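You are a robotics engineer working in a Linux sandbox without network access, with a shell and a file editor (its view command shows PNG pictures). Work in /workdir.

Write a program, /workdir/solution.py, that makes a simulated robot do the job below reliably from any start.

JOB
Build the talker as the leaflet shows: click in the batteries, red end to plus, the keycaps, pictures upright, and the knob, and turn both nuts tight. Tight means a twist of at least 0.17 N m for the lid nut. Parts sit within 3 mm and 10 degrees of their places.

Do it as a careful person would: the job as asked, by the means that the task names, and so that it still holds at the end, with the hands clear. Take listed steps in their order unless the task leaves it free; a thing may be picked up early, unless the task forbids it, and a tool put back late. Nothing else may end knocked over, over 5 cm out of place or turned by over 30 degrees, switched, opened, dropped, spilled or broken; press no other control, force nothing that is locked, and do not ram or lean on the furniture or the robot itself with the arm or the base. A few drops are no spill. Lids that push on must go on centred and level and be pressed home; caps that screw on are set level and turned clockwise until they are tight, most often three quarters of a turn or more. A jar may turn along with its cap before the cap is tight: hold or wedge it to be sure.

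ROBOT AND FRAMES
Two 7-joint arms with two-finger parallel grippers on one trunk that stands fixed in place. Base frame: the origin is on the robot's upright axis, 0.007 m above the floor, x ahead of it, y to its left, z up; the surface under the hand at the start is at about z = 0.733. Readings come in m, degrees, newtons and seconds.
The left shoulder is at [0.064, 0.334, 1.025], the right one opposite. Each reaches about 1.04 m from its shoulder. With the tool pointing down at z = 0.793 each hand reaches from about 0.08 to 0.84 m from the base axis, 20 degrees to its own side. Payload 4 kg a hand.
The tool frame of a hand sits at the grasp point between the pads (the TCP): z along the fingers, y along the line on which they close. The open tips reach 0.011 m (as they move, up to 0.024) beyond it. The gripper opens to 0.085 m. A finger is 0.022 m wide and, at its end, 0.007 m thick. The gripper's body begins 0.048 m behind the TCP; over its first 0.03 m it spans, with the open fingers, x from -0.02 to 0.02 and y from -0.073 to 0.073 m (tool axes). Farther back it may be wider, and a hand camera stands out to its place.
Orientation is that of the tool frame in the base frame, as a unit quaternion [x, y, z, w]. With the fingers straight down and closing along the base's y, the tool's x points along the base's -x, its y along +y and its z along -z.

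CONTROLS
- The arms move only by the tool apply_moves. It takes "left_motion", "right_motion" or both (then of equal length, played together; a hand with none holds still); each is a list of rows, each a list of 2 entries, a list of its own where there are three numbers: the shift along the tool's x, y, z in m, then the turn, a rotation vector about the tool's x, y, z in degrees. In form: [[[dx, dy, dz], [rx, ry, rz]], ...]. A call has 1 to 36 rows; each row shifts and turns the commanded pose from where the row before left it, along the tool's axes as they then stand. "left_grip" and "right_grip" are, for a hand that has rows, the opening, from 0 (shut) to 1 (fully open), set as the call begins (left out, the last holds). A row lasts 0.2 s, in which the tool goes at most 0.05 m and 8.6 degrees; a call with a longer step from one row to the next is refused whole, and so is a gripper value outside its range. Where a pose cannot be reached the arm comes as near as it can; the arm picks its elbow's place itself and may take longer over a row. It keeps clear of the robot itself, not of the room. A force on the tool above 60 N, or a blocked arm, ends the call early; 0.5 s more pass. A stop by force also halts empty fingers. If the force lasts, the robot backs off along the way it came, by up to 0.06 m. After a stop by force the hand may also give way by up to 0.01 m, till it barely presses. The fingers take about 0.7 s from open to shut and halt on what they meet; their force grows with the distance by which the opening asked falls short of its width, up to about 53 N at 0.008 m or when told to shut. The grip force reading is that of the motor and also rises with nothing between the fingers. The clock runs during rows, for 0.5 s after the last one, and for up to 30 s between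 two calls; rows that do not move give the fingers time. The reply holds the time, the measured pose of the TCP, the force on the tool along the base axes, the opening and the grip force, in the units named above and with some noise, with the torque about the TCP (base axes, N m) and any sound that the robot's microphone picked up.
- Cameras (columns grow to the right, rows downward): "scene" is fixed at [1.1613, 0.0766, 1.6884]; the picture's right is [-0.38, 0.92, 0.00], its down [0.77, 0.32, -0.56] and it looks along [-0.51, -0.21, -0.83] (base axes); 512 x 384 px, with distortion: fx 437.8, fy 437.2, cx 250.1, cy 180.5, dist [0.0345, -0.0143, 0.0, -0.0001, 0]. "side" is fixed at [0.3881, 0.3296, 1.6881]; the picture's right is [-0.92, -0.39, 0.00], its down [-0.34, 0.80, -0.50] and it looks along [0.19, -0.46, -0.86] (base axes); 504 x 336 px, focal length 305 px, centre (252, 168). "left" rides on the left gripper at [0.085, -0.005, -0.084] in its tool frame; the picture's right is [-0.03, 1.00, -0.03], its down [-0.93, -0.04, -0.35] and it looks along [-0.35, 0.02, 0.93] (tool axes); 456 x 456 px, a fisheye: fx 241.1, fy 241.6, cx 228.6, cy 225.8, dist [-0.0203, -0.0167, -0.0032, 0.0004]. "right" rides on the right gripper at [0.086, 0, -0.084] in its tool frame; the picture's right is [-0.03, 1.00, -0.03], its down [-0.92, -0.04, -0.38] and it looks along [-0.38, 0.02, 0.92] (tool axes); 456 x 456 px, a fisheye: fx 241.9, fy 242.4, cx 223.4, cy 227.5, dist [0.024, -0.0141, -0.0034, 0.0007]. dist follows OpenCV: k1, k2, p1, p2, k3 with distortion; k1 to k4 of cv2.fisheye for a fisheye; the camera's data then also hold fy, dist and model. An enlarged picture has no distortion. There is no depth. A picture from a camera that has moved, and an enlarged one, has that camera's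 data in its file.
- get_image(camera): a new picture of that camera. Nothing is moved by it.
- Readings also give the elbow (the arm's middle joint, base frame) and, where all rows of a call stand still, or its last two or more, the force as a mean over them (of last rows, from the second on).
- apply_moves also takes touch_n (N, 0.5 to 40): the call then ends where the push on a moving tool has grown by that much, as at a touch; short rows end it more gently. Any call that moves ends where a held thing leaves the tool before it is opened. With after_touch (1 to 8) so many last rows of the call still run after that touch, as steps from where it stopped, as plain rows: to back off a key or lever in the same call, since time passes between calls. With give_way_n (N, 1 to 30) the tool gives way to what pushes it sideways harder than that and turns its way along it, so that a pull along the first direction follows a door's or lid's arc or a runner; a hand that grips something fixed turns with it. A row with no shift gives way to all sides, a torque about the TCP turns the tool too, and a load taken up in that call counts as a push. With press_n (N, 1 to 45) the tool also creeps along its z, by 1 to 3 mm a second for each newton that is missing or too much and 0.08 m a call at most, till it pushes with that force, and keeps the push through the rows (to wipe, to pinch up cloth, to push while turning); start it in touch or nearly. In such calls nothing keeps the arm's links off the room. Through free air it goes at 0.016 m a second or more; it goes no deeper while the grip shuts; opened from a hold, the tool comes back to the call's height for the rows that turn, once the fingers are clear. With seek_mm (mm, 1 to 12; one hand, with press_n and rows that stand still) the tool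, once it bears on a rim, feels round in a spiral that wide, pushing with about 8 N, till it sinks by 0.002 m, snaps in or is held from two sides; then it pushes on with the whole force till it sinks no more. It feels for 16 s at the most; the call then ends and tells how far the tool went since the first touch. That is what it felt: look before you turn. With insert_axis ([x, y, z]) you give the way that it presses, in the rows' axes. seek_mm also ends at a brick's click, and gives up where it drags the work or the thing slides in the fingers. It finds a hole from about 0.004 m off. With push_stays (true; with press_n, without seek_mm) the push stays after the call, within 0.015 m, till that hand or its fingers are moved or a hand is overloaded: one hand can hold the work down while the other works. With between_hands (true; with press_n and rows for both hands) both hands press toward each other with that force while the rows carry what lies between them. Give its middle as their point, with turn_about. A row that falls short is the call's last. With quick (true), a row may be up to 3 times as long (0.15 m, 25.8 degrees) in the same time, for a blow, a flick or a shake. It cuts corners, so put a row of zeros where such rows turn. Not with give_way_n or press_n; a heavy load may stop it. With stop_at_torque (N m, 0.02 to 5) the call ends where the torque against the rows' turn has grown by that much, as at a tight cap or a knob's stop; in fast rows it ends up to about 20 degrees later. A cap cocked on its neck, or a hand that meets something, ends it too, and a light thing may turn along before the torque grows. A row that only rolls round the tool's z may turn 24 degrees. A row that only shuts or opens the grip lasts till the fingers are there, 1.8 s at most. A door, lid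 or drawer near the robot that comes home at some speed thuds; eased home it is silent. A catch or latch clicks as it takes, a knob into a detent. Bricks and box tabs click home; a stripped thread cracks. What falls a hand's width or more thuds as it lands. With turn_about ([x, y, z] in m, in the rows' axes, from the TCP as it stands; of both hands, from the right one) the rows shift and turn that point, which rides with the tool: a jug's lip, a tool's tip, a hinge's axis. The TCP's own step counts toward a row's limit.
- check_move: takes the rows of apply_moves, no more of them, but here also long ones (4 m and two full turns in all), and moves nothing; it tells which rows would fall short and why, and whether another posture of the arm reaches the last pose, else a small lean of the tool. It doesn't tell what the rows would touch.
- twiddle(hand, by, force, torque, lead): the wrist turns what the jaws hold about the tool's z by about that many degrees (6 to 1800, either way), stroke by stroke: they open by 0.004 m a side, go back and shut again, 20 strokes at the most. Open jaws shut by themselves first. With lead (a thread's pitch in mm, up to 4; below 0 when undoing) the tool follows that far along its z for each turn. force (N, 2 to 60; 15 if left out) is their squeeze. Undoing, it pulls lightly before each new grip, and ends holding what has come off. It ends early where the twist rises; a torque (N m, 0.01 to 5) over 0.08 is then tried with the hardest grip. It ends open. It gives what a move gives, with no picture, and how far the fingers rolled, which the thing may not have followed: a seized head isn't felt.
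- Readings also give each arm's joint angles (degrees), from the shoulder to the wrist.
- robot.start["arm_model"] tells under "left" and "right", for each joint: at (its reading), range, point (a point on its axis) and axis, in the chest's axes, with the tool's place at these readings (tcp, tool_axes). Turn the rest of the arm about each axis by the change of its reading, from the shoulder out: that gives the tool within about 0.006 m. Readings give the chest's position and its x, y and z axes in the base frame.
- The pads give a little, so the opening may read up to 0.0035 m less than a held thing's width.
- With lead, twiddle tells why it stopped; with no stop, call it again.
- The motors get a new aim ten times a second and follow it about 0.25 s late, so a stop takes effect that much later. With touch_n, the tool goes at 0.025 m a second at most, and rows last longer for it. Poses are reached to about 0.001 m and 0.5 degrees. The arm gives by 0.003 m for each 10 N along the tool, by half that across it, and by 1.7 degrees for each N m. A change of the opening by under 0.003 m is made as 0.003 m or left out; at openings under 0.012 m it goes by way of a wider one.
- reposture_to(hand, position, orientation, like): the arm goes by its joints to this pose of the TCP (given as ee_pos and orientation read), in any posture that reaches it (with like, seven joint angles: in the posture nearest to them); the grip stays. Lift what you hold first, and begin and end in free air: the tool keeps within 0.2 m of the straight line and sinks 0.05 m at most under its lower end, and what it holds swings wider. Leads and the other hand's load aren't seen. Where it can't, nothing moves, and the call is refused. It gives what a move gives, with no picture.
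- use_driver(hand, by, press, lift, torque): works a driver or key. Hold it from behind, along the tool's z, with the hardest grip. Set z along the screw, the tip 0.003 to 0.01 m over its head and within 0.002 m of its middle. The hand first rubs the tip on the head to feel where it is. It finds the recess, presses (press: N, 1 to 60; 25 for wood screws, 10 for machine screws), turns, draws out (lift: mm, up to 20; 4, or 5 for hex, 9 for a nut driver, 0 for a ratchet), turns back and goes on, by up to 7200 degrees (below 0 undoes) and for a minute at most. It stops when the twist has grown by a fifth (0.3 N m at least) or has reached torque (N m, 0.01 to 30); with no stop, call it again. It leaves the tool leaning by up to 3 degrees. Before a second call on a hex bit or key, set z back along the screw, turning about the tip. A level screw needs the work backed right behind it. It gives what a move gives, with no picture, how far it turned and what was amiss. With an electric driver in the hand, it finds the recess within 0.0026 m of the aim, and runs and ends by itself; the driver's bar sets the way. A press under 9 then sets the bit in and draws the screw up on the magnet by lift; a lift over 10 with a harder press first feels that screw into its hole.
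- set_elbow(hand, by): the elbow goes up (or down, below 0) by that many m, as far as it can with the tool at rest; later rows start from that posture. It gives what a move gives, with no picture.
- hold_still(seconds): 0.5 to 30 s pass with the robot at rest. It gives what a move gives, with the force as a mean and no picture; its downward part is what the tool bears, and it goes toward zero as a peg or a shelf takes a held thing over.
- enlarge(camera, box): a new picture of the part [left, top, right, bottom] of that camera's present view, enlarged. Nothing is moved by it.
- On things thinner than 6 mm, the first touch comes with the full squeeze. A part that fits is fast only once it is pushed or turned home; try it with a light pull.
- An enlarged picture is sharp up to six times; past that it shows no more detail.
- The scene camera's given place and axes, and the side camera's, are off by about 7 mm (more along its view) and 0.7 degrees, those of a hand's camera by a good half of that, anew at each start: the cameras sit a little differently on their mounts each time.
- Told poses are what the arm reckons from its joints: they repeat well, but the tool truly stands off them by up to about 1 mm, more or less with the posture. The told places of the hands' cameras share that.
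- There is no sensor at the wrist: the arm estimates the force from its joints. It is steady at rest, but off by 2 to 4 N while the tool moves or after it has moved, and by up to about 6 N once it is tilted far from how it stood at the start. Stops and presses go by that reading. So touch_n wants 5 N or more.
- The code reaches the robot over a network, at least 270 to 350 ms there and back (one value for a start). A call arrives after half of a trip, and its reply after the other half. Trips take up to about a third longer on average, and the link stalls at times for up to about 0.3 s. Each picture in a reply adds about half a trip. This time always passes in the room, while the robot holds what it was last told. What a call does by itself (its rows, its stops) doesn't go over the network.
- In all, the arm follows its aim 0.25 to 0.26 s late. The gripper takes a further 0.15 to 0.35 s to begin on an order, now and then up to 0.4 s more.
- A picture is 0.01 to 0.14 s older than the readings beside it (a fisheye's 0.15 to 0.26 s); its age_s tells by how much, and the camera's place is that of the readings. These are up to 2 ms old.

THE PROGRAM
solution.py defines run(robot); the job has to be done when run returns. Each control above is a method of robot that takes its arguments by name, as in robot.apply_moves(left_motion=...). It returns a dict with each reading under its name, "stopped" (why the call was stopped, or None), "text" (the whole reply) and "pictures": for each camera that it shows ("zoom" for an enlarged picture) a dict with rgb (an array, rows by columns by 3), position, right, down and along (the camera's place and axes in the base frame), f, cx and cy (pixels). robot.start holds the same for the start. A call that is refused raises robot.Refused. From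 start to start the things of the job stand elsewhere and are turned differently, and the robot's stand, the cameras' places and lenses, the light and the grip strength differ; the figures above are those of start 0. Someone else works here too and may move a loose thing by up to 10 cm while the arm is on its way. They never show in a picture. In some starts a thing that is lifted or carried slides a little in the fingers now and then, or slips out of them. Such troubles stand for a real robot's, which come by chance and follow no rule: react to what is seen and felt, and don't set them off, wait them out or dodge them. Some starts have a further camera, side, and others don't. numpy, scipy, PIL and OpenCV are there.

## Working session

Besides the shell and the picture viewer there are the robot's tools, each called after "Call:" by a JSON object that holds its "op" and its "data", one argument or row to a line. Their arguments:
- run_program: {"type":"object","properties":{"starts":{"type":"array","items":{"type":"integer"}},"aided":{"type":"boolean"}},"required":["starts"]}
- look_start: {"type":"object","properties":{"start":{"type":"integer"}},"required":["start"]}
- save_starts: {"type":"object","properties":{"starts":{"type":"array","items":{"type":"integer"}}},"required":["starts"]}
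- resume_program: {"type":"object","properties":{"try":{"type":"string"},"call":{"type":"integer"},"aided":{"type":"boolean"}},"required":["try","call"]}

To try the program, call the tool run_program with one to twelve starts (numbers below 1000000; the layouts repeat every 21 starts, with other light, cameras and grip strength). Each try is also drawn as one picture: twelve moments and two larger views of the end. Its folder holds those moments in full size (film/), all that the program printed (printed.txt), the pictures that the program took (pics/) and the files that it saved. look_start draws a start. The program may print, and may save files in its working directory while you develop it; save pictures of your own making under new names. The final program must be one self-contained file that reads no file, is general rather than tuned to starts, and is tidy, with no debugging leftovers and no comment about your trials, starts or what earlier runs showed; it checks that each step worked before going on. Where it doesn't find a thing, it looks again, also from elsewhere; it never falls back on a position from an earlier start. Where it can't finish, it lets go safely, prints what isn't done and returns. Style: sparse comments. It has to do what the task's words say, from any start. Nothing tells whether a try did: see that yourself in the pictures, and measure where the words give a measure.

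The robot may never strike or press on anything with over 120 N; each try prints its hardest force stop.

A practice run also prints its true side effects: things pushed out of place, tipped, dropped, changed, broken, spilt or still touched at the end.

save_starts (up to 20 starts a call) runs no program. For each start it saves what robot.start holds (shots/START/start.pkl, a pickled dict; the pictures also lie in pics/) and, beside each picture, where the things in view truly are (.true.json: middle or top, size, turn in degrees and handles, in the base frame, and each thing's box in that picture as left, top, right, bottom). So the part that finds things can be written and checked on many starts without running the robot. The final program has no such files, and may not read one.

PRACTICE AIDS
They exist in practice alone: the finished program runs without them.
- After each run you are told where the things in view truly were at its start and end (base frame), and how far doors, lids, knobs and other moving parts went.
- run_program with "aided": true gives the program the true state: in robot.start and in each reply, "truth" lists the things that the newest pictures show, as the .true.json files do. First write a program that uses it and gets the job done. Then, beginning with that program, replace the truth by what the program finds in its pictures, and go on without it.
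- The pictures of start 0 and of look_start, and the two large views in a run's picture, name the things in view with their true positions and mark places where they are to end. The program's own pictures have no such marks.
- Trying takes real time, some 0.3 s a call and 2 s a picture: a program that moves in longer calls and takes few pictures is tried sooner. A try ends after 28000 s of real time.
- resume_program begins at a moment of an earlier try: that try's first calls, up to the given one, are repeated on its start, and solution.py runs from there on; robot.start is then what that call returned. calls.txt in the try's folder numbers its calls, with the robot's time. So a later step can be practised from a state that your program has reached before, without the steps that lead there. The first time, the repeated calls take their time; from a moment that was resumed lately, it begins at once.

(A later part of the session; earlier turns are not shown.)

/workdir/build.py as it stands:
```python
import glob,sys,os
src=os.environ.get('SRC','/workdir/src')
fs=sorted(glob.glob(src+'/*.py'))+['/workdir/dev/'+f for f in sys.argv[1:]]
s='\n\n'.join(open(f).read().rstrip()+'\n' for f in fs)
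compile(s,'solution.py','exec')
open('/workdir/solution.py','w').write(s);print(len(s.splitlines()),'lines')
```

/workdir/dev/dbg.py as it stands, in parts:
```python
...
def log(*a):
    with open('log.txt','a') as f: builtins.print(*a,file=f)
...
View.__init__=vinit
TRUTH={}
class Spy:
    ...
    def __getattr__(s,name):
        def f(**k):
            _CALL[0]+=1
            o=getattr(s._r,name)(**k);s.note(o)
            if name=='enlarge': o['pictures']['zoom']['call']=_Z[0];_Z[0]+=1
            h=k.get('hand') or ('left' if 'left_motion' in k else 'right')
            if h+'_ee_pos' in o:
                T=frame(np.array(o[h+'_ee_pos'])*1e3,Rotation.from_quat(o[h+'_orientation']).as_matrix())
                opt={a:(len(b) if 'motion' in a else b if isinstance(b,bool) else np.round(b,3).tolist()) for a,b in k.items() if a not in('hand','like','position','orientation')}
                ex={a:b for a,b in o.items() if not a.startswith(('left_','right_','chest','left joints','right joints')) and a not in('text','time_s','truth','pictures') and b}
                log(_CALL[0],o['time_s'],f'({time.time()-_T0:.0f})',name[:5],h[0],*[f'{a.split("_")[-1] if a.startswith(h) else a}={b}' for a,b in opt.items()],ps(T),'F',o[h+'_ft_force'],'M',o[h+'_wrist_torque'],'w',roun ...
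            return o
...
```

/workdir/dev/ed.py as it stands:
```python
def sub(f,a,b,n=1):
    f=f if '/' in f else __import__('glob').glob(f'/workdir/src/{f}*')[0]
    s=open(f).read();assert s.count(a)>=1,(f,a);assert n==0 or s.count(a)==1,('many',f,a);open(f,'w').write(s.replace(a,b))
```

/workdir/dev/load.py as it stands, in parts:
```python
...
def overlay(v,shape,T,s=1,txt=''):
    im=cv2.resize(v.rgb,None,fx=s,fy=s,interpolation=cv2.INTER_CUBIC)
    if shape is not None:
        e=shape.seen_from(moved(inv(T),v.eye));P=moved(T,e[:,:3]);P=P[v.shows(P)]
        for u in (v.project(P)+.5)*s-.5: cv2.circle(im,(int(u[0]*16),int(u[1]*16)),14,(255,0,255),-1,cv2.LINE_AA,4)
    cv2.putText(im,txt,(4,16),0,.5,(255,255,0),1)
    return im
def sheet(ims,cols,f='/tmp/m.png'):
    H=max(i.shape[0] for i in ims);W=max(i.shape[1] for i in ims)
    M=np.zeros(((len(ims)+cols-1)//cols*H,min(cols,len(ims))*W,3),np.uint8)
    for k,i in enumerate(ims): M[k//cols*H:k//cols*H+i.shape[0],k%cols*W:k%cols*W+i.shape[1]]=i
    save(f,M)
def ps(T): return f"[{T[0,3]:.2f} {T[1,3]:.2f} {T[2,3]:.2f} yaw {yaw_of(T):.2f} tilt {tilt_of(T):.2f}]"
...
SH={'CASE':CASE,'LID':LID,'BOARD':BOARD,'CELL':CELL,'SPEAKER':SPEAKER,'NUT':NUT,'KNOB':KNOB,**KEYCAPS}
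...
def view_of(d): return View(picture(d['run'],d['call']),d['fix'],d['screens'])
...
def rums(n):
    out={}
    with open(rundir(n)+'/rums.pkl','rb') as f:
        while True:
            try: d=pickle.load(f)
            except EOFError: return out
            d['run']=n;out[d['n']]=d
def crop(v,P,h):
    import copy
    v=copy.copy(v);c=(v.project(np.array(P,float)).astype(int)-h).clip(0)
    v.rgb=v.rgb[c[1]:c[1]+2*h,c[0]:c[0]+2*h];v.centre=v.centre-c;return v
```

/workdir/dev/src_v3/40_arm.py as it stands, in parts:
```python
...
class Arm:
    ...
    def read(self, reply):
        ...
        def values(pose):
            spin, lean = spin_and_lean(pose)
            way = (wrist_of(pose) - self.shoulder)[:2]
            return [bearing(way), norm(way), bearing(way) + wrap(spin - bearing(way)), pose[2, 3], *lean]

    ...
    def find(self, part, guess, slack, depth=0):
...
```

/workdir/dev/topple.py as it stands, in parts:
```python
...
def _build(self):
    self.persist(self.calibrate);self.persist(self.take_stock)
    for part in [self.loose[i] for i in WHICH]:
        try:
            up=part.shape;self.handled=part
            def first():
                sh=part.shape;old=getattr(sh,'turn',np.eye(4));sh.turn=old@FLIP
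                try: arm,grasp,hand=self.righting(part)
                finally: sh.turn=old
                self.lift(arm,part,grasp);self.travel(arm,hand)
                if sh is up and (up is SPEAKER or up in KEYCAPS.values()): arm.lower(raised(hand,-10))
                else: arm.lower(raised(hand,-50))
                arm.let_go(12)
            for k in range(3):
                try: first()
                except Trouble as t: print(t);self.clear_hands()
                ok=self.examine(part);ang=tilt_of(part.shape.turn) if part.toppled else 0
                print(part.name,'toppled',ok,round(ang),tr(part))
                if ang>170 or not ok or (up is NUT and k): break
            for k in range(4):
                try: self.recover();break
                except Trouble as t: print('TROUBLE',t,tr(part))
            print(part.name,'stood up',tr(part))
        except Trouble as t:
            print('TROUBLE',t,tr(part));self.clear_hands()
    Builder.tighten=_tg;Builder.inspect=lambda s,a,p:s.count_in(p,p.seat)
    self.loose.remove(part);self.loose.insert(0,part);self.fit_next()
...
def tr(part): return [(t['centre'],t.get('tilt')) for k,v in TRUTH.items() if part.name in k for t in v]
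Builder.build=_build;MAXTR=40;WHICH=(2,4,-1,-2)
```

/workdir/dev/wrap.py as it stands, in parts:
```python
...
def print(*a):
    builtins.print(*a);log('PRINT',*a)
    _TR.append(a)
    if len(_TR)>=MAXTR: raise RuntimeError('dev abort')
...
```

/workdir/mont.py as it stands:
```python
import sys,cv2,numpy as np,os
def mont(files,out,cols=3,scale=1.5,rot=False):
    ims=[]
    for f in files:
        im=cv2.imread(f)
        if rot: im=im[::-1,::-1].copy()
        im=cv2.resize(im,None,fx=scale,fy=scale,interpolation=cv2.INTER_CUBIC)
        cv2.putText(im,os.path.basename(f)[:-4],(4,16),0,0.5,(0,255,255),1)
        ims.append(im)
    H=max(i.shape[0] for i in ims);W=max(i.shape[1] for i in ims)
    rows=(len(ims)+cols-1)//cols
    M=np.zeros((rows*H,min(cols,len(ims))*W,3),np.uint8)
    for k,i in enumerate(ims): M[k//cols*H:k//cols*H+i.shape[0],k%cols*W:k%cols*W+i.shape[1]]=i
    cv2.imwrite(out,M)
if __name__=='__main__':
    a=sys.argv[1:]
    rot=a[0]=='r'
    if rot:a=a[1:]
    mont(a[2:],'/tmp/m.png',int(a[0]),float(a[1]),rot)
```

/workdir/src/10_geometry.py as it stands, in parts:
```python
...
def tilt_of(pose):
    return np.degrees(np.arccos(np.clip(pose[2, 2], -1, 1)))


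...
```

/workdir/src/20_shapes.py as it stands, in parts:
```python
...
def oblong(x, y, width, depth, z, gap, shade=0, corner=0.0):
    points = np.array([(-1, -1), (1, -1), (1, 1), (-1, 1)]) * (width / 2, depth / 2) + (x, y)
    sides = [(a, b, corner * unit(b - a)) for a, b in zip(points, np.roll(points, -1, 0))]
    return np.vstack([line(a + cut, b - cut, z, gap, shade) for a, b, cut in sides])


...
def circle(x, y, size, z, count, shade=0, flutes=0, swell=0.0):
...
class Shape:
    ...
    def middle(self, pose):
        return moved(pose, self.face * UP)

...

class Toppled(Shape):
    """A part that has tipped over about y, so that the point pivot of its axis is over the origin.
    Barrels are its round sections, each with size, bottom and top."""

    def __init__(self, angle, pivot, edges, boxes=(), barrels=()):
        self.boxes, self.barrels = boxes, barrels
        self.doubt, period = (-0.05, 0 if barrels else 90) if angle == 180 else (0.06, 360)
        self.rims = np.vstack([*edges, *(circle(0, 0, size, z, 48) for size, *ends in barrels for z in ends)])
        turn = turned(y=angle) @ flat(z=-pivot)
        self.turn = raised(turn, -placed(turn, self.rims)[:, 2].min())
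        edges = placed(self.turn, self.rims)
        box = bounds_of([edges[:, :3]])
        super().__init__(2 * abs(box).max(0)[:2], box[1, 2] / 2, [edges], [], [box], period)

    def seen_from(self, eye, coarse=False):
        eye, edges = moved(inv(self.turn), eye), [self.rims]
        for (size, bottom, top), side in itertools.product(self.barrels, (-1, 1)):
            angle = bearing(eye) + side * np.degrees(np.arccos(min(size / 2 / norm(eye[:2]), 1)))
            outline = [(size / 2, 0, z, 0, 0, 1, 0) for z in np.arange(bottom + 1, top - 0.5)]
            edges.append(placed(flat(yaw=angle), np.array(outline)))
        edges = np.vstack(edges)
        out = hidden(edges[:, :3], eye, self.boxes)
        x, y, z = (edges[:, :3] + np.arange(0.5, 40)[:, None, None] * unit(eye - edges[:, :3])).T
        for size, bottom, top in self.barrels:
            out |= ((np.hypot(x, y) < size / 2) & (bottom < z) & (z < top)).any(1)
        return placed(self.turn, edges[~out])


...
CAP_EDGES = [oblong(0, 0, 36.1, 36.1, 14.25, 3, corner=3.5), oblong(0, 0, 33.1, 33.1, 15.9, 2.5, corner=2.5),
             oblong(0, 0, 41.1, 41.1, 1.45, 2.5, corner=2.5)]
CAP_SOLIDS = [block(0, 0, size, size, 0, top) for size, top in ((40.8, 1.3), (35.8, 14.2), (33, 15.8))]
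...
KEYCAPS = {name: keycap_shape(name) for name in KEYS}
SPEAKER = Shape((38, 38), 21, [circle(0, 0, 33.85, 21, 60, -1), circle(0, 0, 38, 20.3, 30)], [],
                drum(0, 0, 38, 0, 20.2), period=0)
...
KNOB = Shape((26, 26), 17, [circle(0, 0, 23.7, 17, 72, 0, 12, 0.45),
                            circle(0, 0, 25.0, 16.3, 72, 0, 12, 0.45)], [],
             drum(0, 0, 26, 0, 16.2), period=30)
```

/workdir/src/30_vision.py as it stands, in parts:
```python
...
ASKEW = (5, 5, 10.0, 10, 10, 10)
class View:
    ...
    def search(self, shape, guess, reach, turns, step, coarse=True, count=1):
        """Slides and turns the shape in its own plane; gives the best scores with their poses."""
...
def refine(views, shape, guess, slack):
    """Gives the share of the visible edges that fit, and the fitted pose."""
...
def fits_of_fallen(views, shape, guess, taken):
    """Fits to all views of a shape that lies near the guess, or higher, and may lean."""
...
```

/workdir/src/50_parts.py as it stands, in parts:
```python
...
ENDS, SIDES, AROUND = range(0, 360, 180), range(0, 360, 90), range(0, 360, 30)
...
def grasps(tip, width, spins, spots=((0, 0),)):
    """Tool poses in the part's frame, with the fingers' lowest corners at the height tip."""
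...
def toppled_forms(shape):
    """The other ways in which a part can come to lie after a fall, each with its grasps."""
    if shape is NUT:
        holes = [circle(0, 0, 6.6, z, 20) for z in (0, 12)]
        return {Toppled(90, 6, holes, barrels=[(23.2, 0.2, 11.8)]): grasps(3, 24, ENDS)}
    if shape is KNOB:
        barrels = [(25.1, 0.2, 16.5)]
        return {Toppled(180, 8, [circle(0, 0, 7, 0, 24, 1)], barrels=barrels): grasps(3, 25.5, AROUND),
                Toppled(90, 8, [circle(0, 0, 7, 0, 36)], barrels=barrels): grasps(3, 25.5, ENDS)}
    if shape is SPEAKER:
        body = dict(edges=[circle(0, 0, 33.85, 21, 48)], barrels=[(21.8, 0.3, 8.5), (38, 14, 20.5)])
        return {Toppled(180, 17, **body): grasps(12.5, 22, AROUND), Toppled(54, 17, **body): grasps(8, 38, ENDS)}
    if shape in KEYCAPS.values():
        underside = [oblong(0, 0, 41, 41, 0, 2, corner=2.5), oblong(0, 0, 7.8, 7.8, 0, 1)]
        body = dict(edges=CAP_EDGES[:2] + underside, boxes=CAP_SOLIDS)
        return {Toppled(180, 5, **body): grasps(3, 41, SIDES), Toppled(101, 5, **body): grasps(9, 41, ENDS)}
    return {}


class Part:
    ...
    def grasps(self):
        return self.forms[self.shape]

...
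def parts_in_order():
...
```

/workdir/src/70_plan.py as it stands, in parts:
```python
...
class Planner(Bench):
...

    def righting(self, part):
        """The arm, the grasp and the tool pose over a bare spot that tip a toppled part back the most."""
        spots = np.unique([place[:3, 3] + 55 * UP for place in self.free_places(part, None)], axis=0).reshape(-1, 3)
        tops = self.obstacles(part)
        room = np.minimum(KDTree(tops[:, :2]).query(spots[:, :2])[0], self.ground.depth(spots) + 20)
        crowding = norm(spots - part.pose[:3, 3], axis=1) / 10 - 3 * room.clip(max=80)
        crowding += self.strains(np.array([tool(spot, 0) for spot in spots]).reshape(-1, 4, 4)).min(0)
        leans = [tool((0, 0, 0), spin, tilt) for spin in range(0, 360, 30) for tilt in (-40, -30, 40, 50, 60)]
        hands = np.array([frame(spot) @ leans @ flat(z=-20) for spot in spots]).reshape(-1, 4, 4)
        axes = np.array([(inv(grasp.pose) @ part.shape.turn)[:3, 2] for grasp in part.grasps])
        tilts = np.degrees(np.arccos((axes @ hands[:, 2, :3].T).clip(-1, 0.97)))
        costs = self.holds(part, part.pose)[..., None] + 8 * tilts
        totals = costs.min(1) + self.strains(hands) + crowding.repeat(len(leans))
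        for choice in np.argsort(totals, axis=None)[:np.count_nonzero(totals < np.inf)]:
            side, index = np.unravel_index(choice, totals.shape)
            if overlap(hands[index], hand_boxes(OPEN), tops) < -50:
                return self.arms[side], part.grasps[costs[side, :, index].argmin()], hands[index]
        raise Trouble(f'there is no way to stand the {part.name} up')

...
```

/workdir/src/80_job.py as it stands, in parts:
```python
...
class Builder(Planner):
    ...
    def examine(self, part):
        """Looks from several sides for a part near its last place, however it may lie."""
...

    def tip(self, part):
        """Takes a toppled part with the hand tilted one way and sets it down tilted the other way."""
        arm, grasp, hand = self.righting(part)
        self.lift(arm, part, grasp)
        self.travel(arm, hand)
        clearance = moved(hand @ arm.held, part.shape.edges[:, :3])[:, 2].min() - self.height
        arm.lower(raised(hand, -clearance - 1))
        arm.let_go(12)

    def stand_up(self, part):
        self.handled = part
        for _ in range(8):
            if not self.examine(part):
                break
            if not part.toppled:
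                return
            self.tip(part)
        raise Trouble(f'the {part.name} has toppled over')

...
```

Call:
{"op": "run_program", "data": {
  "starts": [4,12,7],
  "aided": true
}}

```text
start 4: the program ran to its end; ended at 8273 s after 2790 calls; force stops 0; side effects: none; picture: runs/048_start4/film.png
truly, at the start (base frame, m): talker case middle [0.722, -0.085, 0.767], turned -84.0 degrees; speaker middle [0.57, 0.204, 0.756], turned 50.0 degrees; switch board middle [0.877, -0.355, 0.755], turned 61.0 degrees; talker lid middle [0.765, 0.241, 0.765], turned -106.0 degrees; battery middle [0.562, -0.031, 0.753], turned -90.0 degrees; battery middle [0.856, -0.213, 0.753], turned 120.0 degrees; more keycap middle [0.707, -0.26, 0.754], turned -177.0 degrees; drink keycap middle [0.773, -0.233, 0.754], turned 155.0 degrees; eat keycap middle [0.801, 0.433, 0.754], turned 25.0 degrees; yes keycap middle [0.703, -0.346, 0.754], turned -38.0 degrees; no keycap middle [0.588, -0.37, 0.754], turned -16.0 degrees; help keycap middle [0.742, -0.439, 0.754], turned 107.0 degrees; lid nut middle [0.596, 0.111, 0.752], turned -8.0 degrees; lid nut middle [0.727, -0.54, 0.752], turned -105.0 degrees; volume knob middle [0.554, 0.292, 0.754], turned -71.0 degrees; battery rest middle [0.605, -0.273, 0.75], turned -80.0 degrees
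truly, at the end (base frame, m): talker case middle [0.723, -0.086, 0.767], turned -85.0 degrees; speaker middle [0.579, 0.238, 0.765], turned 114.0 degrees; switch board middle [0.877, -0.355, 0.755], turned 61.0 degrees; talker lid middle [0.765, 0.241, 0.765], turned -106.0 degrees; battery middle [0.562, -0.031, 0.753], turned -90.0 degrees; battery middle [0.856, -0.213, 0.753], turned 120.0 degrees; more keycap middle [0.58, 0.132, 0.754], turned -94.0 degrees; drink keycap middle [0.773, -0.233, 0.754], turned 155.0 degrees; eat keycap middle [0.801, 0.433, 0.754], turned 25.0 degrees; yes keycap middle [0.703, -0.346, 0.754], turned -38.0 degrees; no keycap middle [0.588, -0.37, 0.754], turned -16.0 degrees; help keycap middle [0.742, -0.439, 0.754], turned 107.0 degrees; lid nut middle [0.719, -0.181, 0.787], turned 132.0 degrees; lid nut middle [0.727, -0.54, 0.752], turned -105.0 degrees; volume knob middle [0.7, 0.102, 0.754], turned -31.0 degrees; battery rest middle [0.605, -0.273, 0.75], turned -80.0 degrees
speaker toppled False 0 [([0.578, 0.229, 0.765], 94)]
TROUBLE not to be seen: speaker [([0.578, 0.229, 0.765], 94)]
TROUBLE not to be seen: speaker [([0.578, 0.229, 0.765], 94)]
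TROUBLE not to be seen: speaker [([0.578, 0.229, 0.765], 94)]
TROUBLE not to be seen: speaker [([0.578, 0.229, 0.765], 94)]
speaker stood up [([0.578, 0.229, 0.765], 94)]
more keycap toppled True 180 [([0.672, 0.079, 0.754], 180)]
TROUBLE the more keycap has toppled over [([0.728, 0.08, 0.754], 180)]
TROUBLE the more keycap has toppled over [([0.728, 0.08, 0.754], 180)]
TROUBLE the more keycap has toppled over [([0.724, 0.081, 0.754], 180)]
TROUBLE the more keycap has toppled over [([0.728, 0.08, 0.754], 180)]
more keycap stood up [([0.728, 0.08, 0.754], 180)]
knob toppled True 90 [([0.578, 0.166, 0.759], 90)]
knob toppled True 0 [([0.621, 0.299, 0.754], 0)]
knob toppled True 90 [([0.618, 0.297, 0.759], 90)]
TROUBLE the more keycap has toppled over [([0.618, 0.297, 0.759], 90)]
TROUBLE the more keycap has toppled over [([0.618, 0.297, 0.759], 90)]
TROUBLE the more keycap has toppled over [([0.618, 0.297, 0.759], 90)]
TROUBLE the more keycap has toppled over [([0.618, 0.297, 0.759], 90)]
knob stood up [([0.618, 0.297, 0.759], 90)]
nut toppled True 90 [([0.594, 0.084, 0.758], 90), ([0.727, -0.54, 0.752], 0)]
nut toppled True 0 [([0.601, 0.077, 0.752], 180), ([0.727, -0.54, 0.752], 0)]
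TROUBLE the more keycap has toppled over [([0.601, 0.077, 0.752], 180), ([0.727, -0.54, 0.752], 0)]
nut stood up [([0.601, 0.077, 0.752], 180), ([0.727, -0.54, 0.752], 0)]
nut 0 False [([0.717, -0.18, 0.789], 180), ([0.727, -0.54, 0.752], 0)]
nut 7 False [([0.719, -0.18, 0.788], 180), ([0.727, -0.54, 0.752], 0)]
nut 13 False [([0.719, -0.181, 0.787], 180), ([0.727, -0.54, 0.752], 0)]
The talker is built.

start 12: the program ran to its end; ended at 1615 s after 466 calls; force stops 0; side effects: none; picture: runs/048_start12/film.png
truly, at the start (base frame, m): talker case middle [0.691, -0.031, 0.76], turned -100.0 degrees; speaker middle [0.657, -0.293, 0.749], turned -24.0 degrees; switch board middle [0.924, -0.343, 0.748], turned 161.0 degrees; talker lid middle [0.716, 0.286, 0.758], turned -88.0 degrees; battery middle [0.783, -0.195, 0.746], turned 56.0 degrees; battery middle [0.592, -0.402, 0.746], turned 97.0 degrees; more keycap middle [0.511, 0.317, 0.747], turned 84.0 degrees; drink keycap middle [0.522, -0.178, 0.747], turned 12.0 degrees; eat keycap middle [0.561, 0.024, 0.747], turned -94.0 degrees; yes keycap middle [0.563, -0.33, 0.747], turned 152.0 degrees; no keycap middle [0.562, 0.159, 0.747], turned 80.0 degrees; help keycap middle [0.535, -0.053, 0.747], turned -153.0 degrees; lid nut middle [0.722, -0.24, 0.745], turned -115.0 degrees; lid nut middle [0.758, -0.476, 0.745], turned -84.0 degrees; volume knob middle [0.693, 0.432, 0.747], turned 115.0 degrees; battery rest middle [0.617, -0.201, 0.743], turned -71.0 degrees
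truly, at the end (base frame, m): talker case middle [0.696, -0.035, 0.76], turned -106.0 degrees; speaker middle [0.7, -0.332, 0.749], turned -150.0 degrees; switch board middle [0.924, -0.343, 0.748], turned 161.0 degrees; talker lid middle [0.716, 0.286, 0.758], turned -88.0 degrees; battery middle [0.783, -0.195, 0.746], turned 56.0 degrees; battery middle [0.592, -0.402, 0.746], turned 97.0 degrees; more keycap middle [0.559, 0.261, 0.747], turned 120.0 degrees; drink keycap middle [0.522, -0.178, 0.747], turned 12.0 degrees; eat keycap middle [0.561, 0.024, 0.747], turned -94.0 degrees; yes keycap middle [0.563, -0.33, 0.747], turned 152.0 degrees; no keycap middle [0.562, 0.159, 0.747], turned 80.0 degrees; help keycap middle [0.535, -0.053, 0.747], turned -153.0 degrees; lid nut middle [0.659, -0.122, 0.78], turned 97.0 degrees; lid nut middle [0.758, -0.476, 0.745], turned -84.0 degrees; volume knob middle [0.724, -0.414, 0.747], turned -103.0 degrees; battery rest middle [0.617, -0.201, 0.743], turned -71.0 degrees
speaker toppled True 0 [([0.704, -0.384, 0.749], 0)]
speaker toppled True 0 [([0.699, -0.398, 0.749], 0)]
speaker toppled True 54 [([0.691, -0.357, 0.753], 54)]
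speaker stood up [([0.7, -0.332, 0.749], 0)]
more keycap toppled True 180 [([0.557, 0.252, 0.747], 180)]
more keycap stood up [([0.559, 0.261, 0.747], 0)]
knob toppled True 90 [([0.639, -0.302, 0.752], 90)]
knob toppled True 0 [([0.72, -0.419, 0.752], 169)]
knob toppled True 90 [([0.709, -0.425, 0.752], 90)]
knob stood up [([0.724, -0.414, 0.747], 0)]
nut toppled True 90 [([0.656, -0.405, 0.751], 90), ([0.758, -0.476, 0.745], 0)]
nut toppled True 0 [([0.66, -0.276, 0.745], 180), ([0.758, -0.476, 0.745], 0)]
nut stood up [([0.66, -0.276, 0.745], 180), ([0.758, -0.476, 0.745], 0)]
nut 0 False [([0.659, -0.122, 0.782], 180), ([0.758, -0.476, 0.745], 0)]
nut 7 False [([0.658, -0.123, 0.78], 180), ([0.758, -0.476, 0.745], 0)]
nut 13 False [([0.659, -0.122, 0.78], 180), ([0.758, -0.476, 0.745], 0)]
The talker is built.

start 7: the program ran to its end; ended at 2111 s after 872 calls; force stops 0; side effects: none; picture: runs/048_start7/film.png
truly, at the start (base frame, m): 
truly, at the end (base frame, m): 
speaker toppled True 180 [([0.605, 0.399, 0.75], 0)]
TROUBLE the speaker has toppled over [([0.768, 0.293, 0.75], 180)]
TROUBLE not to be seen: speaker [([0.75, 0.329, 0.759], 94)]
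TROUBLE not to be seen: speaker [([0.75, 0.329, 0.759], 94)]
TROUBLE the speaker has toppled over [([0.75, 0.329, 0.759], 94)]
speaker stood up [([0.75, 0.329, 0.759], 94)]
more keycap toppled True 180 [([0.602, 0.28, 0.748], 0)]
TROUBLE the speaker has toppled over [([0.646, 0.3, 0.748], 180)]
TROUBLE not to be seen: speaker [([0.646, 0.3, 0.748], 180)]
more keycap stood up [([0.702, 0.342, 0.748], 0)]
knob toppled True 90 [([0.577, 0.109, 0.749], 0)]
knob toppled True 0 [([0.577, 0.109, 0.749], 0)]
knob toppled True 90 [([0.577, 0.109, 0.749], 0)]
knob stood up [([0.613, 0.341, 0.753], 90)]
nut toppled True 90 [([0.672, -0.359, 0.746], 0), ([0.551, -0.29, 0.746], 0)]
nut toppled True 0 [([0.672, -0.359, 0.746], 0), ([0.551, -0.29, 0.746], 0)]
nut stood up [([0.672, -0.359, 0.746], 0), ([0.551, -0.29, 0.746], 0)]
nut 0 False [([0.672, -0.359, 0.746], 0), ([0.551, -0.29, 0.746], 0)]
nut 7 False [([0.672, -0.359, 0.746], 0), ([0.551, -0.29, 0.746], 0)]
nut 13 False [([0.672, -0.359, 0.746], 0), ([0.551, -0.29, 0.746], 0)]
The talker is built.
```

```bash
cd /workdir && for s in 4 12 7; do echo == $s; python3 - <<E
import re
L=open('runs/048_start$s/log.txt').read().split('\n')
n=0;last=None
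for i,l in enumerate(L):
    if l.startswith('## take') and 'nut' not in l:
        j=next((k for k in range(i+1,len(L)) if L[k].startswith('## ')),len(L))
        t=[x for x in L[i:j] if 'touch_n=8' in x]
        r=[]
        for k in range(j,len(L)):
            if ' rum' in L[k]: r.append(L[k])
            elif r: break
        f=lambda x:re.search(r'\[[-\d.]+ [-\d.]+ [-\d.]+ yaw.*?\]',x)[0]+('S' if 'stopped' in x else '')
        o=l[8:l.find(' call')]+' '+re.sub(r'\.\d\d','',f(t[-1]))+' -> '+' '.join(x.split()[1]+x.split()[3][1:] for x in r)
        n+=1
        if n<=12: print(o)
E
done
```

```text
== 4
left speaker spin120 tilt50 w38 [586 209 806 yaw -59 tilt 40] -> SPEAKER=0.26 T180_2=0.32 T54_2=0.53
right more keycap spin90 tilt50 w36 [687 80 805 yaw 179 tilt 40] -> more=0.25 T180_0=0.86 T101_0=0.48
right more keycap spin270 tilt43 w41 [687 80 775 yaw 179 tilt 39] -> more=0.24 T180_0=0.83 T101_0=0.48
right more keycap spin180 tilt50 w41 [687 80 775 yaw -179 tilt 40] -> more=0.25 T180_0=0.86 T101_0=0.51
right more keycap spin270 tilt50 w41 [687 80 776 yaw 179 tilt 40] -> more=0.25 T180_0=0.85 T101_0=0.41
right more keycap spin180 tilt50 w41 [687 80 776 yaw 180 tilt 40] -> more=0.25 T180_0=0.86 T101_0=0.41
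right more keycap spin0 tilt50 w41 [687 80 775 yaw -179 tilt 40] -> more=0.33 T180_0=0.83 T101_0=0.52
right more keycap spin90 tilt50 w41 [688 80 775 yaw 179 tilt 40] -> more=0.24 T180_0=0.84 T101_0=0.48
right more keycap spin0 tilt50 w41 [687 80 775 yaw 179 tilt 40] -> more=0.23 T180_0=0.85 T101_0=0.50
right more keycap spin180 tilt50 w41 [687 80 775 yaw 179 tilt 40] -> more=0.26 T180_0=0.86 T101_0=0.50
right more keycap spin180 tilt50 w41 [687 80 775 yaw 180 tilt 40] -> more=0.22 T180_0=0.84 T101_0=0.45
right more keycap spin270 tilt50 w41 [687 79 775 yaw 179 tilt 40] -> more=0.22 T180_0=0.84 T101_0=0.46
== 12
right speaker spin180 tilt50 w38 [700 -327 798 yaw 89 tilt 39] -> SPEAKER=0.86 T180_2=0.45 T54_2=0.64
right speaker spin90 tilt50 w38 [700 -327 798 yaw 89 tilt 39] -> SPEAKER=0.87 T180_2=0.44 T54_2=0.62
right speaker spin270 tilt50 w38 [699 -327 797 yaw 90 tilt 40] -> SPEAKER=0.31 T180_2=0.30 T54_2=0.65
right speaker spin180 tilt0 w38 [700 -327 767 yaw 89 tilt 39] -> SPEAKER=0.90 T180_2=0.44 T54_2=0.63
left more keycap spin270 tilt-29 w36 [567 247 796 yaw 119 tilt 50] -> more=0.29 T180_0=0.88 T101_0=0.40
left more keycap spin90 tilt-29 w41 [567 246 766 yaw 119 tilt 50] -> more=0.30 T180_0=0.49 T101_0=0.79
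left more keycap spin0 tilt-22 w41 [567 246 762 yaw 120 tilt 50] -> more=0.86 T180_0=0.54 T101_0=0.48
left knob spin90 tilt-29 w25.5 [640 -285 763 yaw -90 tilt 50]S -> KNOB=0.36 T180_1=0.32 T90_1=0.70
right knob spin180 tilt-29 w25.5 [720 -404 762 yaw -89 tilt 49]S -> KNOB=0.76 T180_1=0.70 T90_1=0.39
right knob spin180 tilt43 w25.5 [700 -407 764 yaw 89 tilt 40] -> KNOB=0.32 T180_1=0.28 T90_1=0.69
right knob spin0 tilt-15 w25.5 [720 -405 762 yaw -90 tilt 50] -> KNOB=0.77 T180_1=0.22 T90_1=0.47
== 7
left speaker spin120 tilt50 w38 [733 351 799 yaw 119 tilt 39] -> SPEAKER=0.34 T180_2=0.73 T54_2=0.35
left speaker spin60 tilt50 w22 [733 351 770 yaw 119 tilt 40] -> SPEAKER=0.30 T180_2=0.44 T54_2=0.39
right more keycap spin0 tilt-29 w36 [672 347 797 yaw 60 tilt 50] -> more=0.26 T180_0=0.88 T101_0=0.54
left more keycap spin90 tilt-22 w41 [700 324 768 yaw 89 tilt 49] -> more=0.27 T180_0=0.42 T101_0=0.74
left more keycap spin0 tilt-29 w41 [699 325 762 yaw 89 tilt 50] -> more=0.84 T180_0=0.54 T101_0=0.50
right knob spin30 tilt-29 w25.5 [620 304 764 yaw 90 tilt 50]S -> KNOB=0.33 T180_1=0.31 T90_1=0.71
left knob spin0 tilt36 w25.5 [625 351 765 yaw 60 tilt 40]S -> KNOB=0.78 T180_1=0.27 T90_1=0.38
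left knob spin60 tilt43 w25.5 [626 351 765 yaw 60 tilt 40]S -> KNOB=0.31 T180_1=0.27 T90_1=0.69
left knob spin0 tilt-29 w25.5 [646 409 765 yaw 120 tilt 40]S -> KNOB=0.77 T180_1=0.31 T90_1=0.38
```

```bash
cd /workdir/dev && cat > /tmp/e3.py <<'E'
import sys;sys.path.insert(0,'/workdir/dev')
from ed import sub
def cut(f,a,b,new):
    s=open(f).read();i=s.index(a);j=s.index(b,i);open(f,'w').write(s[:i]+new+s[j:])
cut('/workdir/src/20_shapes.py','class Toppled(','        self.rims =','''class Toppled(Shape):
    """A part that has tipped over about y, with the point pivot of its axis over the origin. On its way
    back up it next rests at the angle goal. Barrels are its round sections: size, bottom and top."""

    def __init__(self, angle, pivot, edges, boxes=(), barrels=(), goal=10, doubt=0.06):
        self.boxes, self.barrels, self.goal, self.doubt = boxes, barrels, goal, doubt
        period = 360 if angle < 180 else 0 if barrels else 90
''')
cut('/workdir/src/50_parts.py','    if shape is KNOB:','    return {}','''    if shape is KNOB:
        body = dict(pivot=8, barrels=[(25.1, 0.2, 16.5)])
        return {Toppled(180, edges=[circle(0, 0, 7, 0, 24, 1)], **body, goal=95, doubt=-0.14): grasps(3, 25.5, AROUND),
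                Toppled(90, edges=[circle(0, 0, 7, 0, 36)], **body): grasps(3, 25.5, ENDS)}
    if shape is SPEAKER:
        body = dict(pivot=17, edges=[circle(0, 0, 33.85, 21, 48)], barrels=[(21.8, 0.3, 8.5), (38, 14, 20.5)])
        return {Toppled(180, **body, goal=90): grasps(12.5, 22, AROUND),
                Toppled(94, **body, doubt=0): grasps(10, 38, ENDS), Toppled(54, **body): grasps(8, 38, ENDS)}
    if shape in KEYCAPS.values():
        underside = [oblong(0, 0, 41, 41, 0, 2, corner=2.5), oblong(0, 0, 7.8, 7.8, 0, 1)]
        body = dict(pivot=5, edges=CAP_EDGES[:2] + underside, boxes=CAP_SOLIDS)
        return {Toppled(180, **body, goal=103): grasps(3, 41, SIDES), Toppled(101, **body): grasps(9, 41, ENDS)}
''')
sub('70','''    def righting(self, part):
        """The arm, the grasp and the tool pose over a bare spot that tip a toppled part back the most."""''',
'''    def righting(self, part, goal):
        """The arm, the grasp and the tool pose over a bare spot that tip a toppled part back to that angle."""''')
sub('70',".clip(-1, 0.97)))",".clip(-1, 1)))")
sub('70',"+ 8 * tilts","+ 8 * abs(tilts - goal)")
sub('80',"    def tip(self, part):","    def tip(self, part, goal):")
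sub('80',"self.righting(part)","self.righting(part, goal)")
sub('80','''        for _ in range(8):
            if not self.examine(part):''','''        for extra in (0, 0, 6, 6, -6, -6, 0, 0):
            if not self.examine(part):''')
sub('80',"            self.tip(part)\n","            self.tip(part, part.shape.goal + extra)\n")
sub('/workdir/dev/topple.py',"self.righting(part)","self.righting(part,0)")
E
python3 /tmp/e3.py; cat > t16.py <<'E'
from load import *
import sys
parts={p.shape:p for p in parts_in_order()};ims=[]
for run in sys.argv[1:]:
    run,_,only=run.partition(':');R=rums(run)
    for n in only.split(','):
        d=R[int(n)];views=[view_of(dict(v,run=run)) for v in d['views']];t=time.time();p=parts[SH[d['shape']]]
        fs=[s for s in p.forms if not os.environ.get('A') or (isinstance(s,Toppled) and abs(tilt_of(s.turn)-int(os.environ['A']))<1)]
        r=[(*max(fits_of_fallen(views,s,d['guess'],d['taken'])+[(0,d['guess'])],key=lambda f:f[0]-tilt_of(f[1])/400),s) for s in fs]
        q,T,s=max(r,key=lambda f:f[0]-tilt_of(f[1])/400-f[2].doubt)
        print(run,n,d['shape'],len(views),[f'{x[0]:.2f}' for x in r],ps(T),'table',d['guess'][2,3].round(1),d['truth'],f'{time.time()-t:.0f}s',flush=True)
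        ims+=[overlay(crop(v,s.middle(T),200 if s.big else 60),s,T,.54 if s.big else 1.8,f"{run} {n} {q:.2f}") for v in views]
sheet(ims,6,f'/tmp/m{os.environ.get("K","")}.png')
E
grep -E "rum[0-9]+ SPEAKER" ../runs/048_start7/log.txt | cut -c1-40 | head -8; grep -E "rum[0-9]+ SPEAKER" ../runs/048_start12/log.txt | cut -c1-40; grep -E "rum[0-9]+ SPEAKER" ../runs/048_start4/log.txt | cut -c1-40 | head -2
```

```text
   rum10 SPEAKER v3 q=0.34 [762.36 297.3
   rum13 SPEAKER v3 q=0.41 [764.22 295.8
   rum16 SPEAKER v3 q=0.40 [764.57 295.7
   rum19 SPEAKER v3 q=0.30 [743.24 334.8
   rum22 SPEAKER v3 q=0.31 [742.65 327.0
   rum25 SPEAKER v3 q=0.28 [744.79 327.1
   rum28 SPEAKER v3 q=0.31 [746.72 332.9
   rum10 SPEAKER v3 q=0.86 [703.26 -383.
   rum14 SPEAKER v3 q=0.87 [698.47 -397.
   rum18 SPEAKER v3 q=0.31 [686.39 -359.
   rum21 SPEAKER v3 q=0.30 [691.92 -361.
   rum24 SPEAKER v3 q=0.30 [689.90 -349.
   rum27 SPEAKER v3 q=0.90 [699.77 -330.
   rum10 SPEAKER v3 q=0.26 [579.41 230.0
   rum13 SPEAKER v3 q=0.26 [579.18 229.3
```

```bash
cd /workdir/dev && grep -E "rum1[0-8] " ../runs/048_start7/log.txt | cut -c1-100; (A=94 K=1 OMP_NUM_THREADS=1 python3 t16.py 48/4:10 48/7:19 48/12:18 &  A=94 K=2 OMP_NUM_THREADS=1 python3 t16.py 48/7:10 48/12:10; A=180 K=3 python3 t16.py 48/7:10,13; wait); cd ..; python3 mont.py 1 1 /tmp/m1.png /tmp/m3.png
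```

```text
   rum10 SPEAKER v3 q=0.34 [762.36 297.37 738.85 yaw 30.00 tilt 1.67] guess [750. 323. 740.] truth [
   rum11 T180_2 v3 q=0.73 [767.31 291.99 742.58 yaw 13.62 tilt 2.28] guess [750. 323. 740.] truth [6
   rum12 T54_2 v3 q=0.35 [760.19 291.60 737.20 yaw -163.94 tilt 11.48] guess [750. 323. 740.] truth 
   rum13 SPEAKER v3 q=0.41 [764.22 295.82 738.52 yaw 17.82 tilt 3.95] guess [767. 292. 740.] truth [
   rum14 T180_2 v3 q=0.75 [767.44 292.08 741.81 yaw 11.03 tilt 1.31] guess [767. 292. 740.] truth [7
   rum15 T54_2 v3 q=0.32 [768.61 291.89 735.07 yaw 122.69 tilt 6.79] guess [767. 292. 740.] truth [7
   rum16 SPEAKER v3 q=0.40 [764.57 295.73 737.87 yaw 20.65 tilt 4.39] guess [768. 292. 740.] truth [
   rum17 T180_2 v3 q=0.72 [766.76 292.01 741.15 yaw 17.21 tilt 3.67] guess [768. 292. 740.] truth [7
   rum18 T54_2 v3 q=0.38 [767.38 282.42 739.70 yaw -95.81 tilt 31.80] guess [768. 292. 740.] truth [
48/7 10 SPEAKER 3 ['0.41'] [724.43 262.88 735.03 yaw 69.02 tilt 19.29] table 739.8 [(array([605., 399., 750.]), -16.0, 0)] 22s
48/4 10 SPEAKER 3 ['0.52'] [580.50 221.62 745.29 yaw -59.82 tilt 3.64] table 745.4 [(array([578., 229., 765.]), -151.0, 94)] 23s
48/12 10 SPEAKER 3 ['0.37'] [580.02 -332.32 736.16 yaw -27.45 tilt 28.14] table 738.4 [(array([ 704., -384.,  749.]), -165.0, 0)] 22s
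48/7 19 SPEAKER 3 ['0.40'] [728.12 262.61 736.73 yaw 73.14 tilt 18.63] table 739.8 [(array([768., 293., 750.]), 70.0, 180)] 23s
48/7 10 SPEAKER 3 ['0.73'] [767.31 291.98 742.63 yaw 34.08 tilt 2.32] table 739.8 [(array([605., 399., 750.]), -16.0, 0)] 5s
48/7 13 SPEAKER 3 ['0.75'] [767.46 292.09 741.86 yaw 11.89 tilt 1.26] table 739.8 [(array([768., 293., 750.]), 70.0, 180)] 5s
48/12 18 SPEAKER 3 ['0.64'] [672.70 -355.93 741.97 yaw 171.77 tilt 40.72] table 738.4 [(array([ 691., -357.,  753.]), 99.0, 54)] 22s
```

View /tmp/m.png

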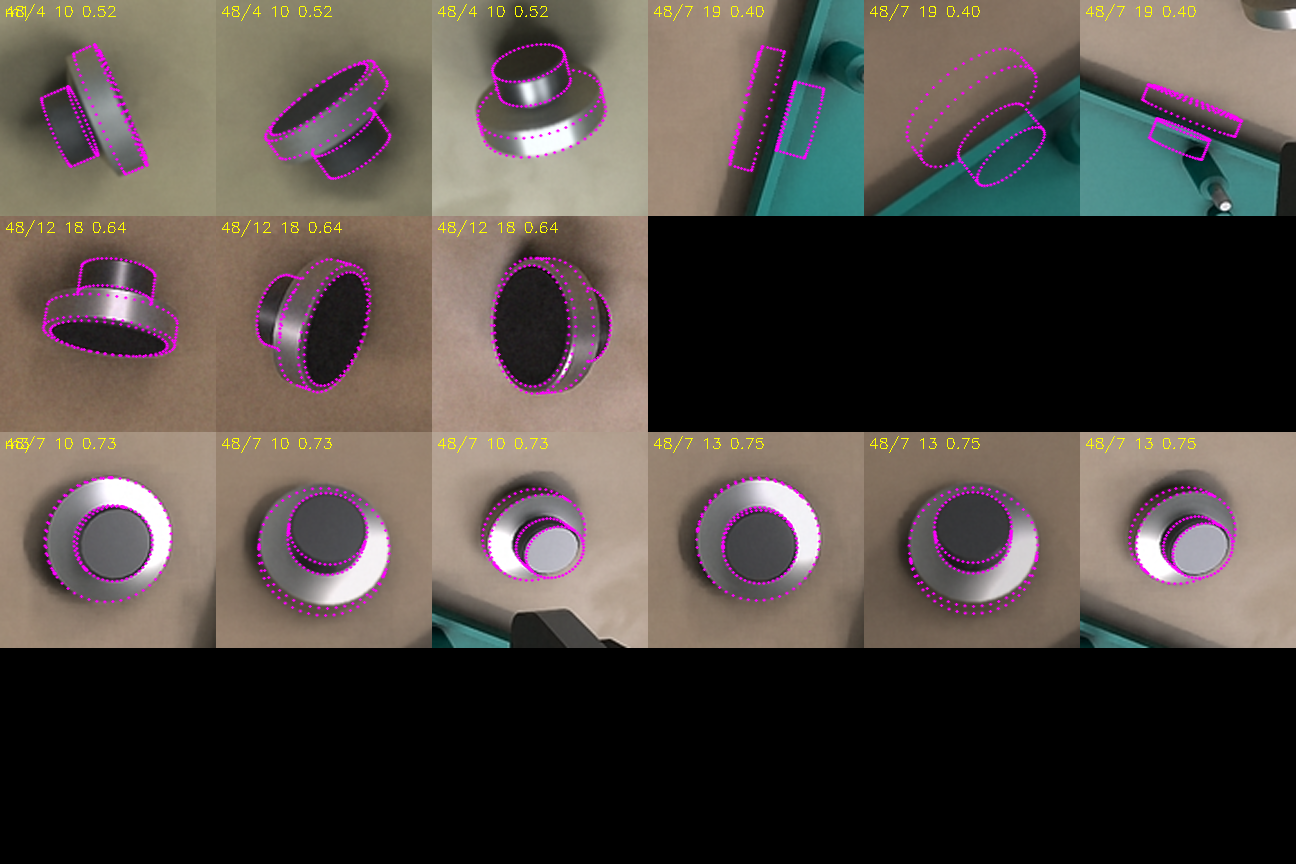

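```bash
cd /workdir/dev && cat > t17.py <<'E'
from load import *
def mk(a,p):
    return Toppled(a,17,[circle(0,0,33.85,21,48)],barrels=[(p[0],p[1],p[2]),(p[3],p[4],p[5])])
p=np.array([21.8,.3,9.5,37.6,12,20.5]);C=[]
for run,n,a in (('48/4',10,94),('48/7',22,94),('48/12',18,54),('48/7',10,180)):
    d=rums(run)[n];views=[view_of(dict(v,run=run)) for v in d['views']]
    q,T=max(fits_of_fallen(views,mk(a,p),d['guess'],d['taken']),key=lambda f:f[0]-tilt_of(f[1])/400);print(q,ps(T),d['guess'][2,3]);C.append([views,a,T])
def ev(p):
    r=[refine(v,mk(a,p),refine(v,mk(a,p),T,ASKEW)[1],ASKEW) for v,a,T in C];return np.mean([x[0] for x in r]),r
best,r=ev(p)
for step in (1,.5,.5,.25):
    for i in range(6):
        for s in(-1,1):
            q=p.copy();q[i]+=s*step;b,rr=ev(q)
            if b>best:
                best,p,r=b,q,rr
                for c,x in zip(C,r): c[2]=x[1]
    print(p,best,[(round(x[0],2),ps(x[1])) for x in r])
sheet([overlay(crop(v,mk(a,p).middle(T),50),mk(a,p),T,2.1) for V,a,T in C for v in V],6)
E
python3 t17.py
```

```text
0.6812280453597906 [582.40 222.66 745.31 yaw -60.11 tilt 3.42] 745.4357777536625
0.6080645410444956 [751.29 321.95 739.65 yaw -60.52 tilt 3.77] 739.7916577977594
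0.801933317691399 [685.12 -355.57 737.93 yaw 171.68 tilt 1.05] 738.3519100352489
0.736596514870874 [767.56 292.47 742.83 yaw 31.39 tilt 0.59] 739.7916577977594
[21.8  0.3  9.5 37.6 12.  20.5] 0.7016948809424403 [(np.float64(0.68), '[583.07 223.02 745.36 yaw -60.25 tilt 5.52]'), (np.float64(0.6), '[752.08 322.41 739.64 yaw -60.76 tilt 1.05]'), (np.float64(0.8), '[685.19 -355.13 737.97 yaw 170.67 tilt 2.30]'), (np.float64(0.73), '[767.57 292.47 742.81 yaw 31.85 tilt 0.58]')]
[21.8  0.3  9.  37.6 12.  20.5] 0.7109481839870357 [(np.float64(0.67), '[582.16 222.68 745.38 yaw -60.18 tilt 2.74]'), (np.float64(0.62), '[751.46 321.99 739.69 yaw -60.63 tilt 3.24]'), (np.float64(0.82), '[685.05 -356.13 737.97 yaw 172.93 tilt 0.97]'), (np.float64(0.74), '[767.58 292.49 742.88 yaw 41.84 tilt 0.53]')]
[21.8  0.3  9.  37.6 12.  20.5] 0.7109481839870357 [(np.float64(0.67), '[582.16 222.68 745.38 yaw -60.18 tilt 2.74]'), (np.float64(0.62), '[751.46 321.99 739.69 yaw -60.63 tilt 3.24]'), (np.float64(0.82), '[685.05 -356.13 737.97 yaw 172.93 tilt 0.97]'), (np.float64(0.74), '[767.58 292.49 742.88 yaw 41.84 tilt 0.53]')]
[21.8   0.55  9.   37.6  12.   20.5 ] 0.7116640589953389 [(np.float64(0.67), '[582.26 222.81 745.32 yaw -60.25 tilt 3.08]'), (np.float64(0.63), '[751.75 322.31 739.66 yaw -60.63 tilt 2.04]'), (np.float64(0.81), '[685.16 -356.04 738.13 yaw 172.78 tilt 0.63]'), (np.float64(0.74), '[767.53 292.47 742.96 yaw 33.09 tilt 0.58]')]
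```

View /tmp/m.png

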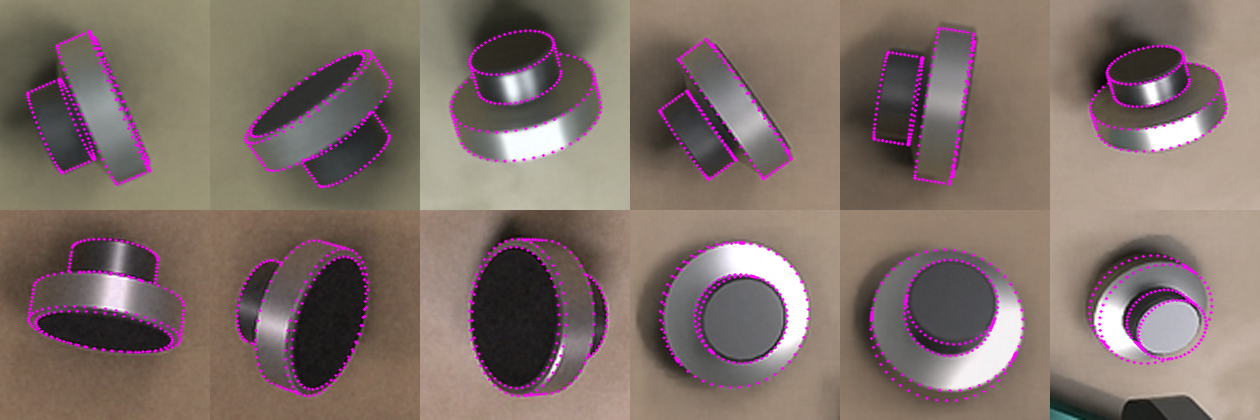

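```bash
cd /workdir/dev && python3 - <<'E'
from ed import sub
sub('50',"pivot=17, edges=[circle(0, 0, 33.85, 21, 48)], barrels=[(21.8, 0.3, 8.5), (38, 14, 20.5)]","pivot=16, edges=[circle(0, 0, 33.85, 21, 48)], barrels=[(21.8, 0.5, 9), (37.6, 12, 20.5)]")
sub('/workdir/dev/dbg.py',"            _CALL[0]+=1\n","            _CALL[0]+=1\n            if time.time()-_T0>MAXT: raise RuntimeError('dev time abort')\n")
sub('/workdir/dev/dbg.py',"TRUTH={}","TRUTH={};MAXT=4500")
s=open('topple.py').read()
a=s.index('    Builder.tighten=_tg');b=s.index('def tr(')
open('topple.py','w').write((s[:a]+s[b:]).replace('WHICH=(2,4,-1,-2)','WHICH=(2,4,-1);MAXT=2100'))
E
cd .. && python3 build.py dbg.py wrap.py topple.py
```

```text
1862 lines
```

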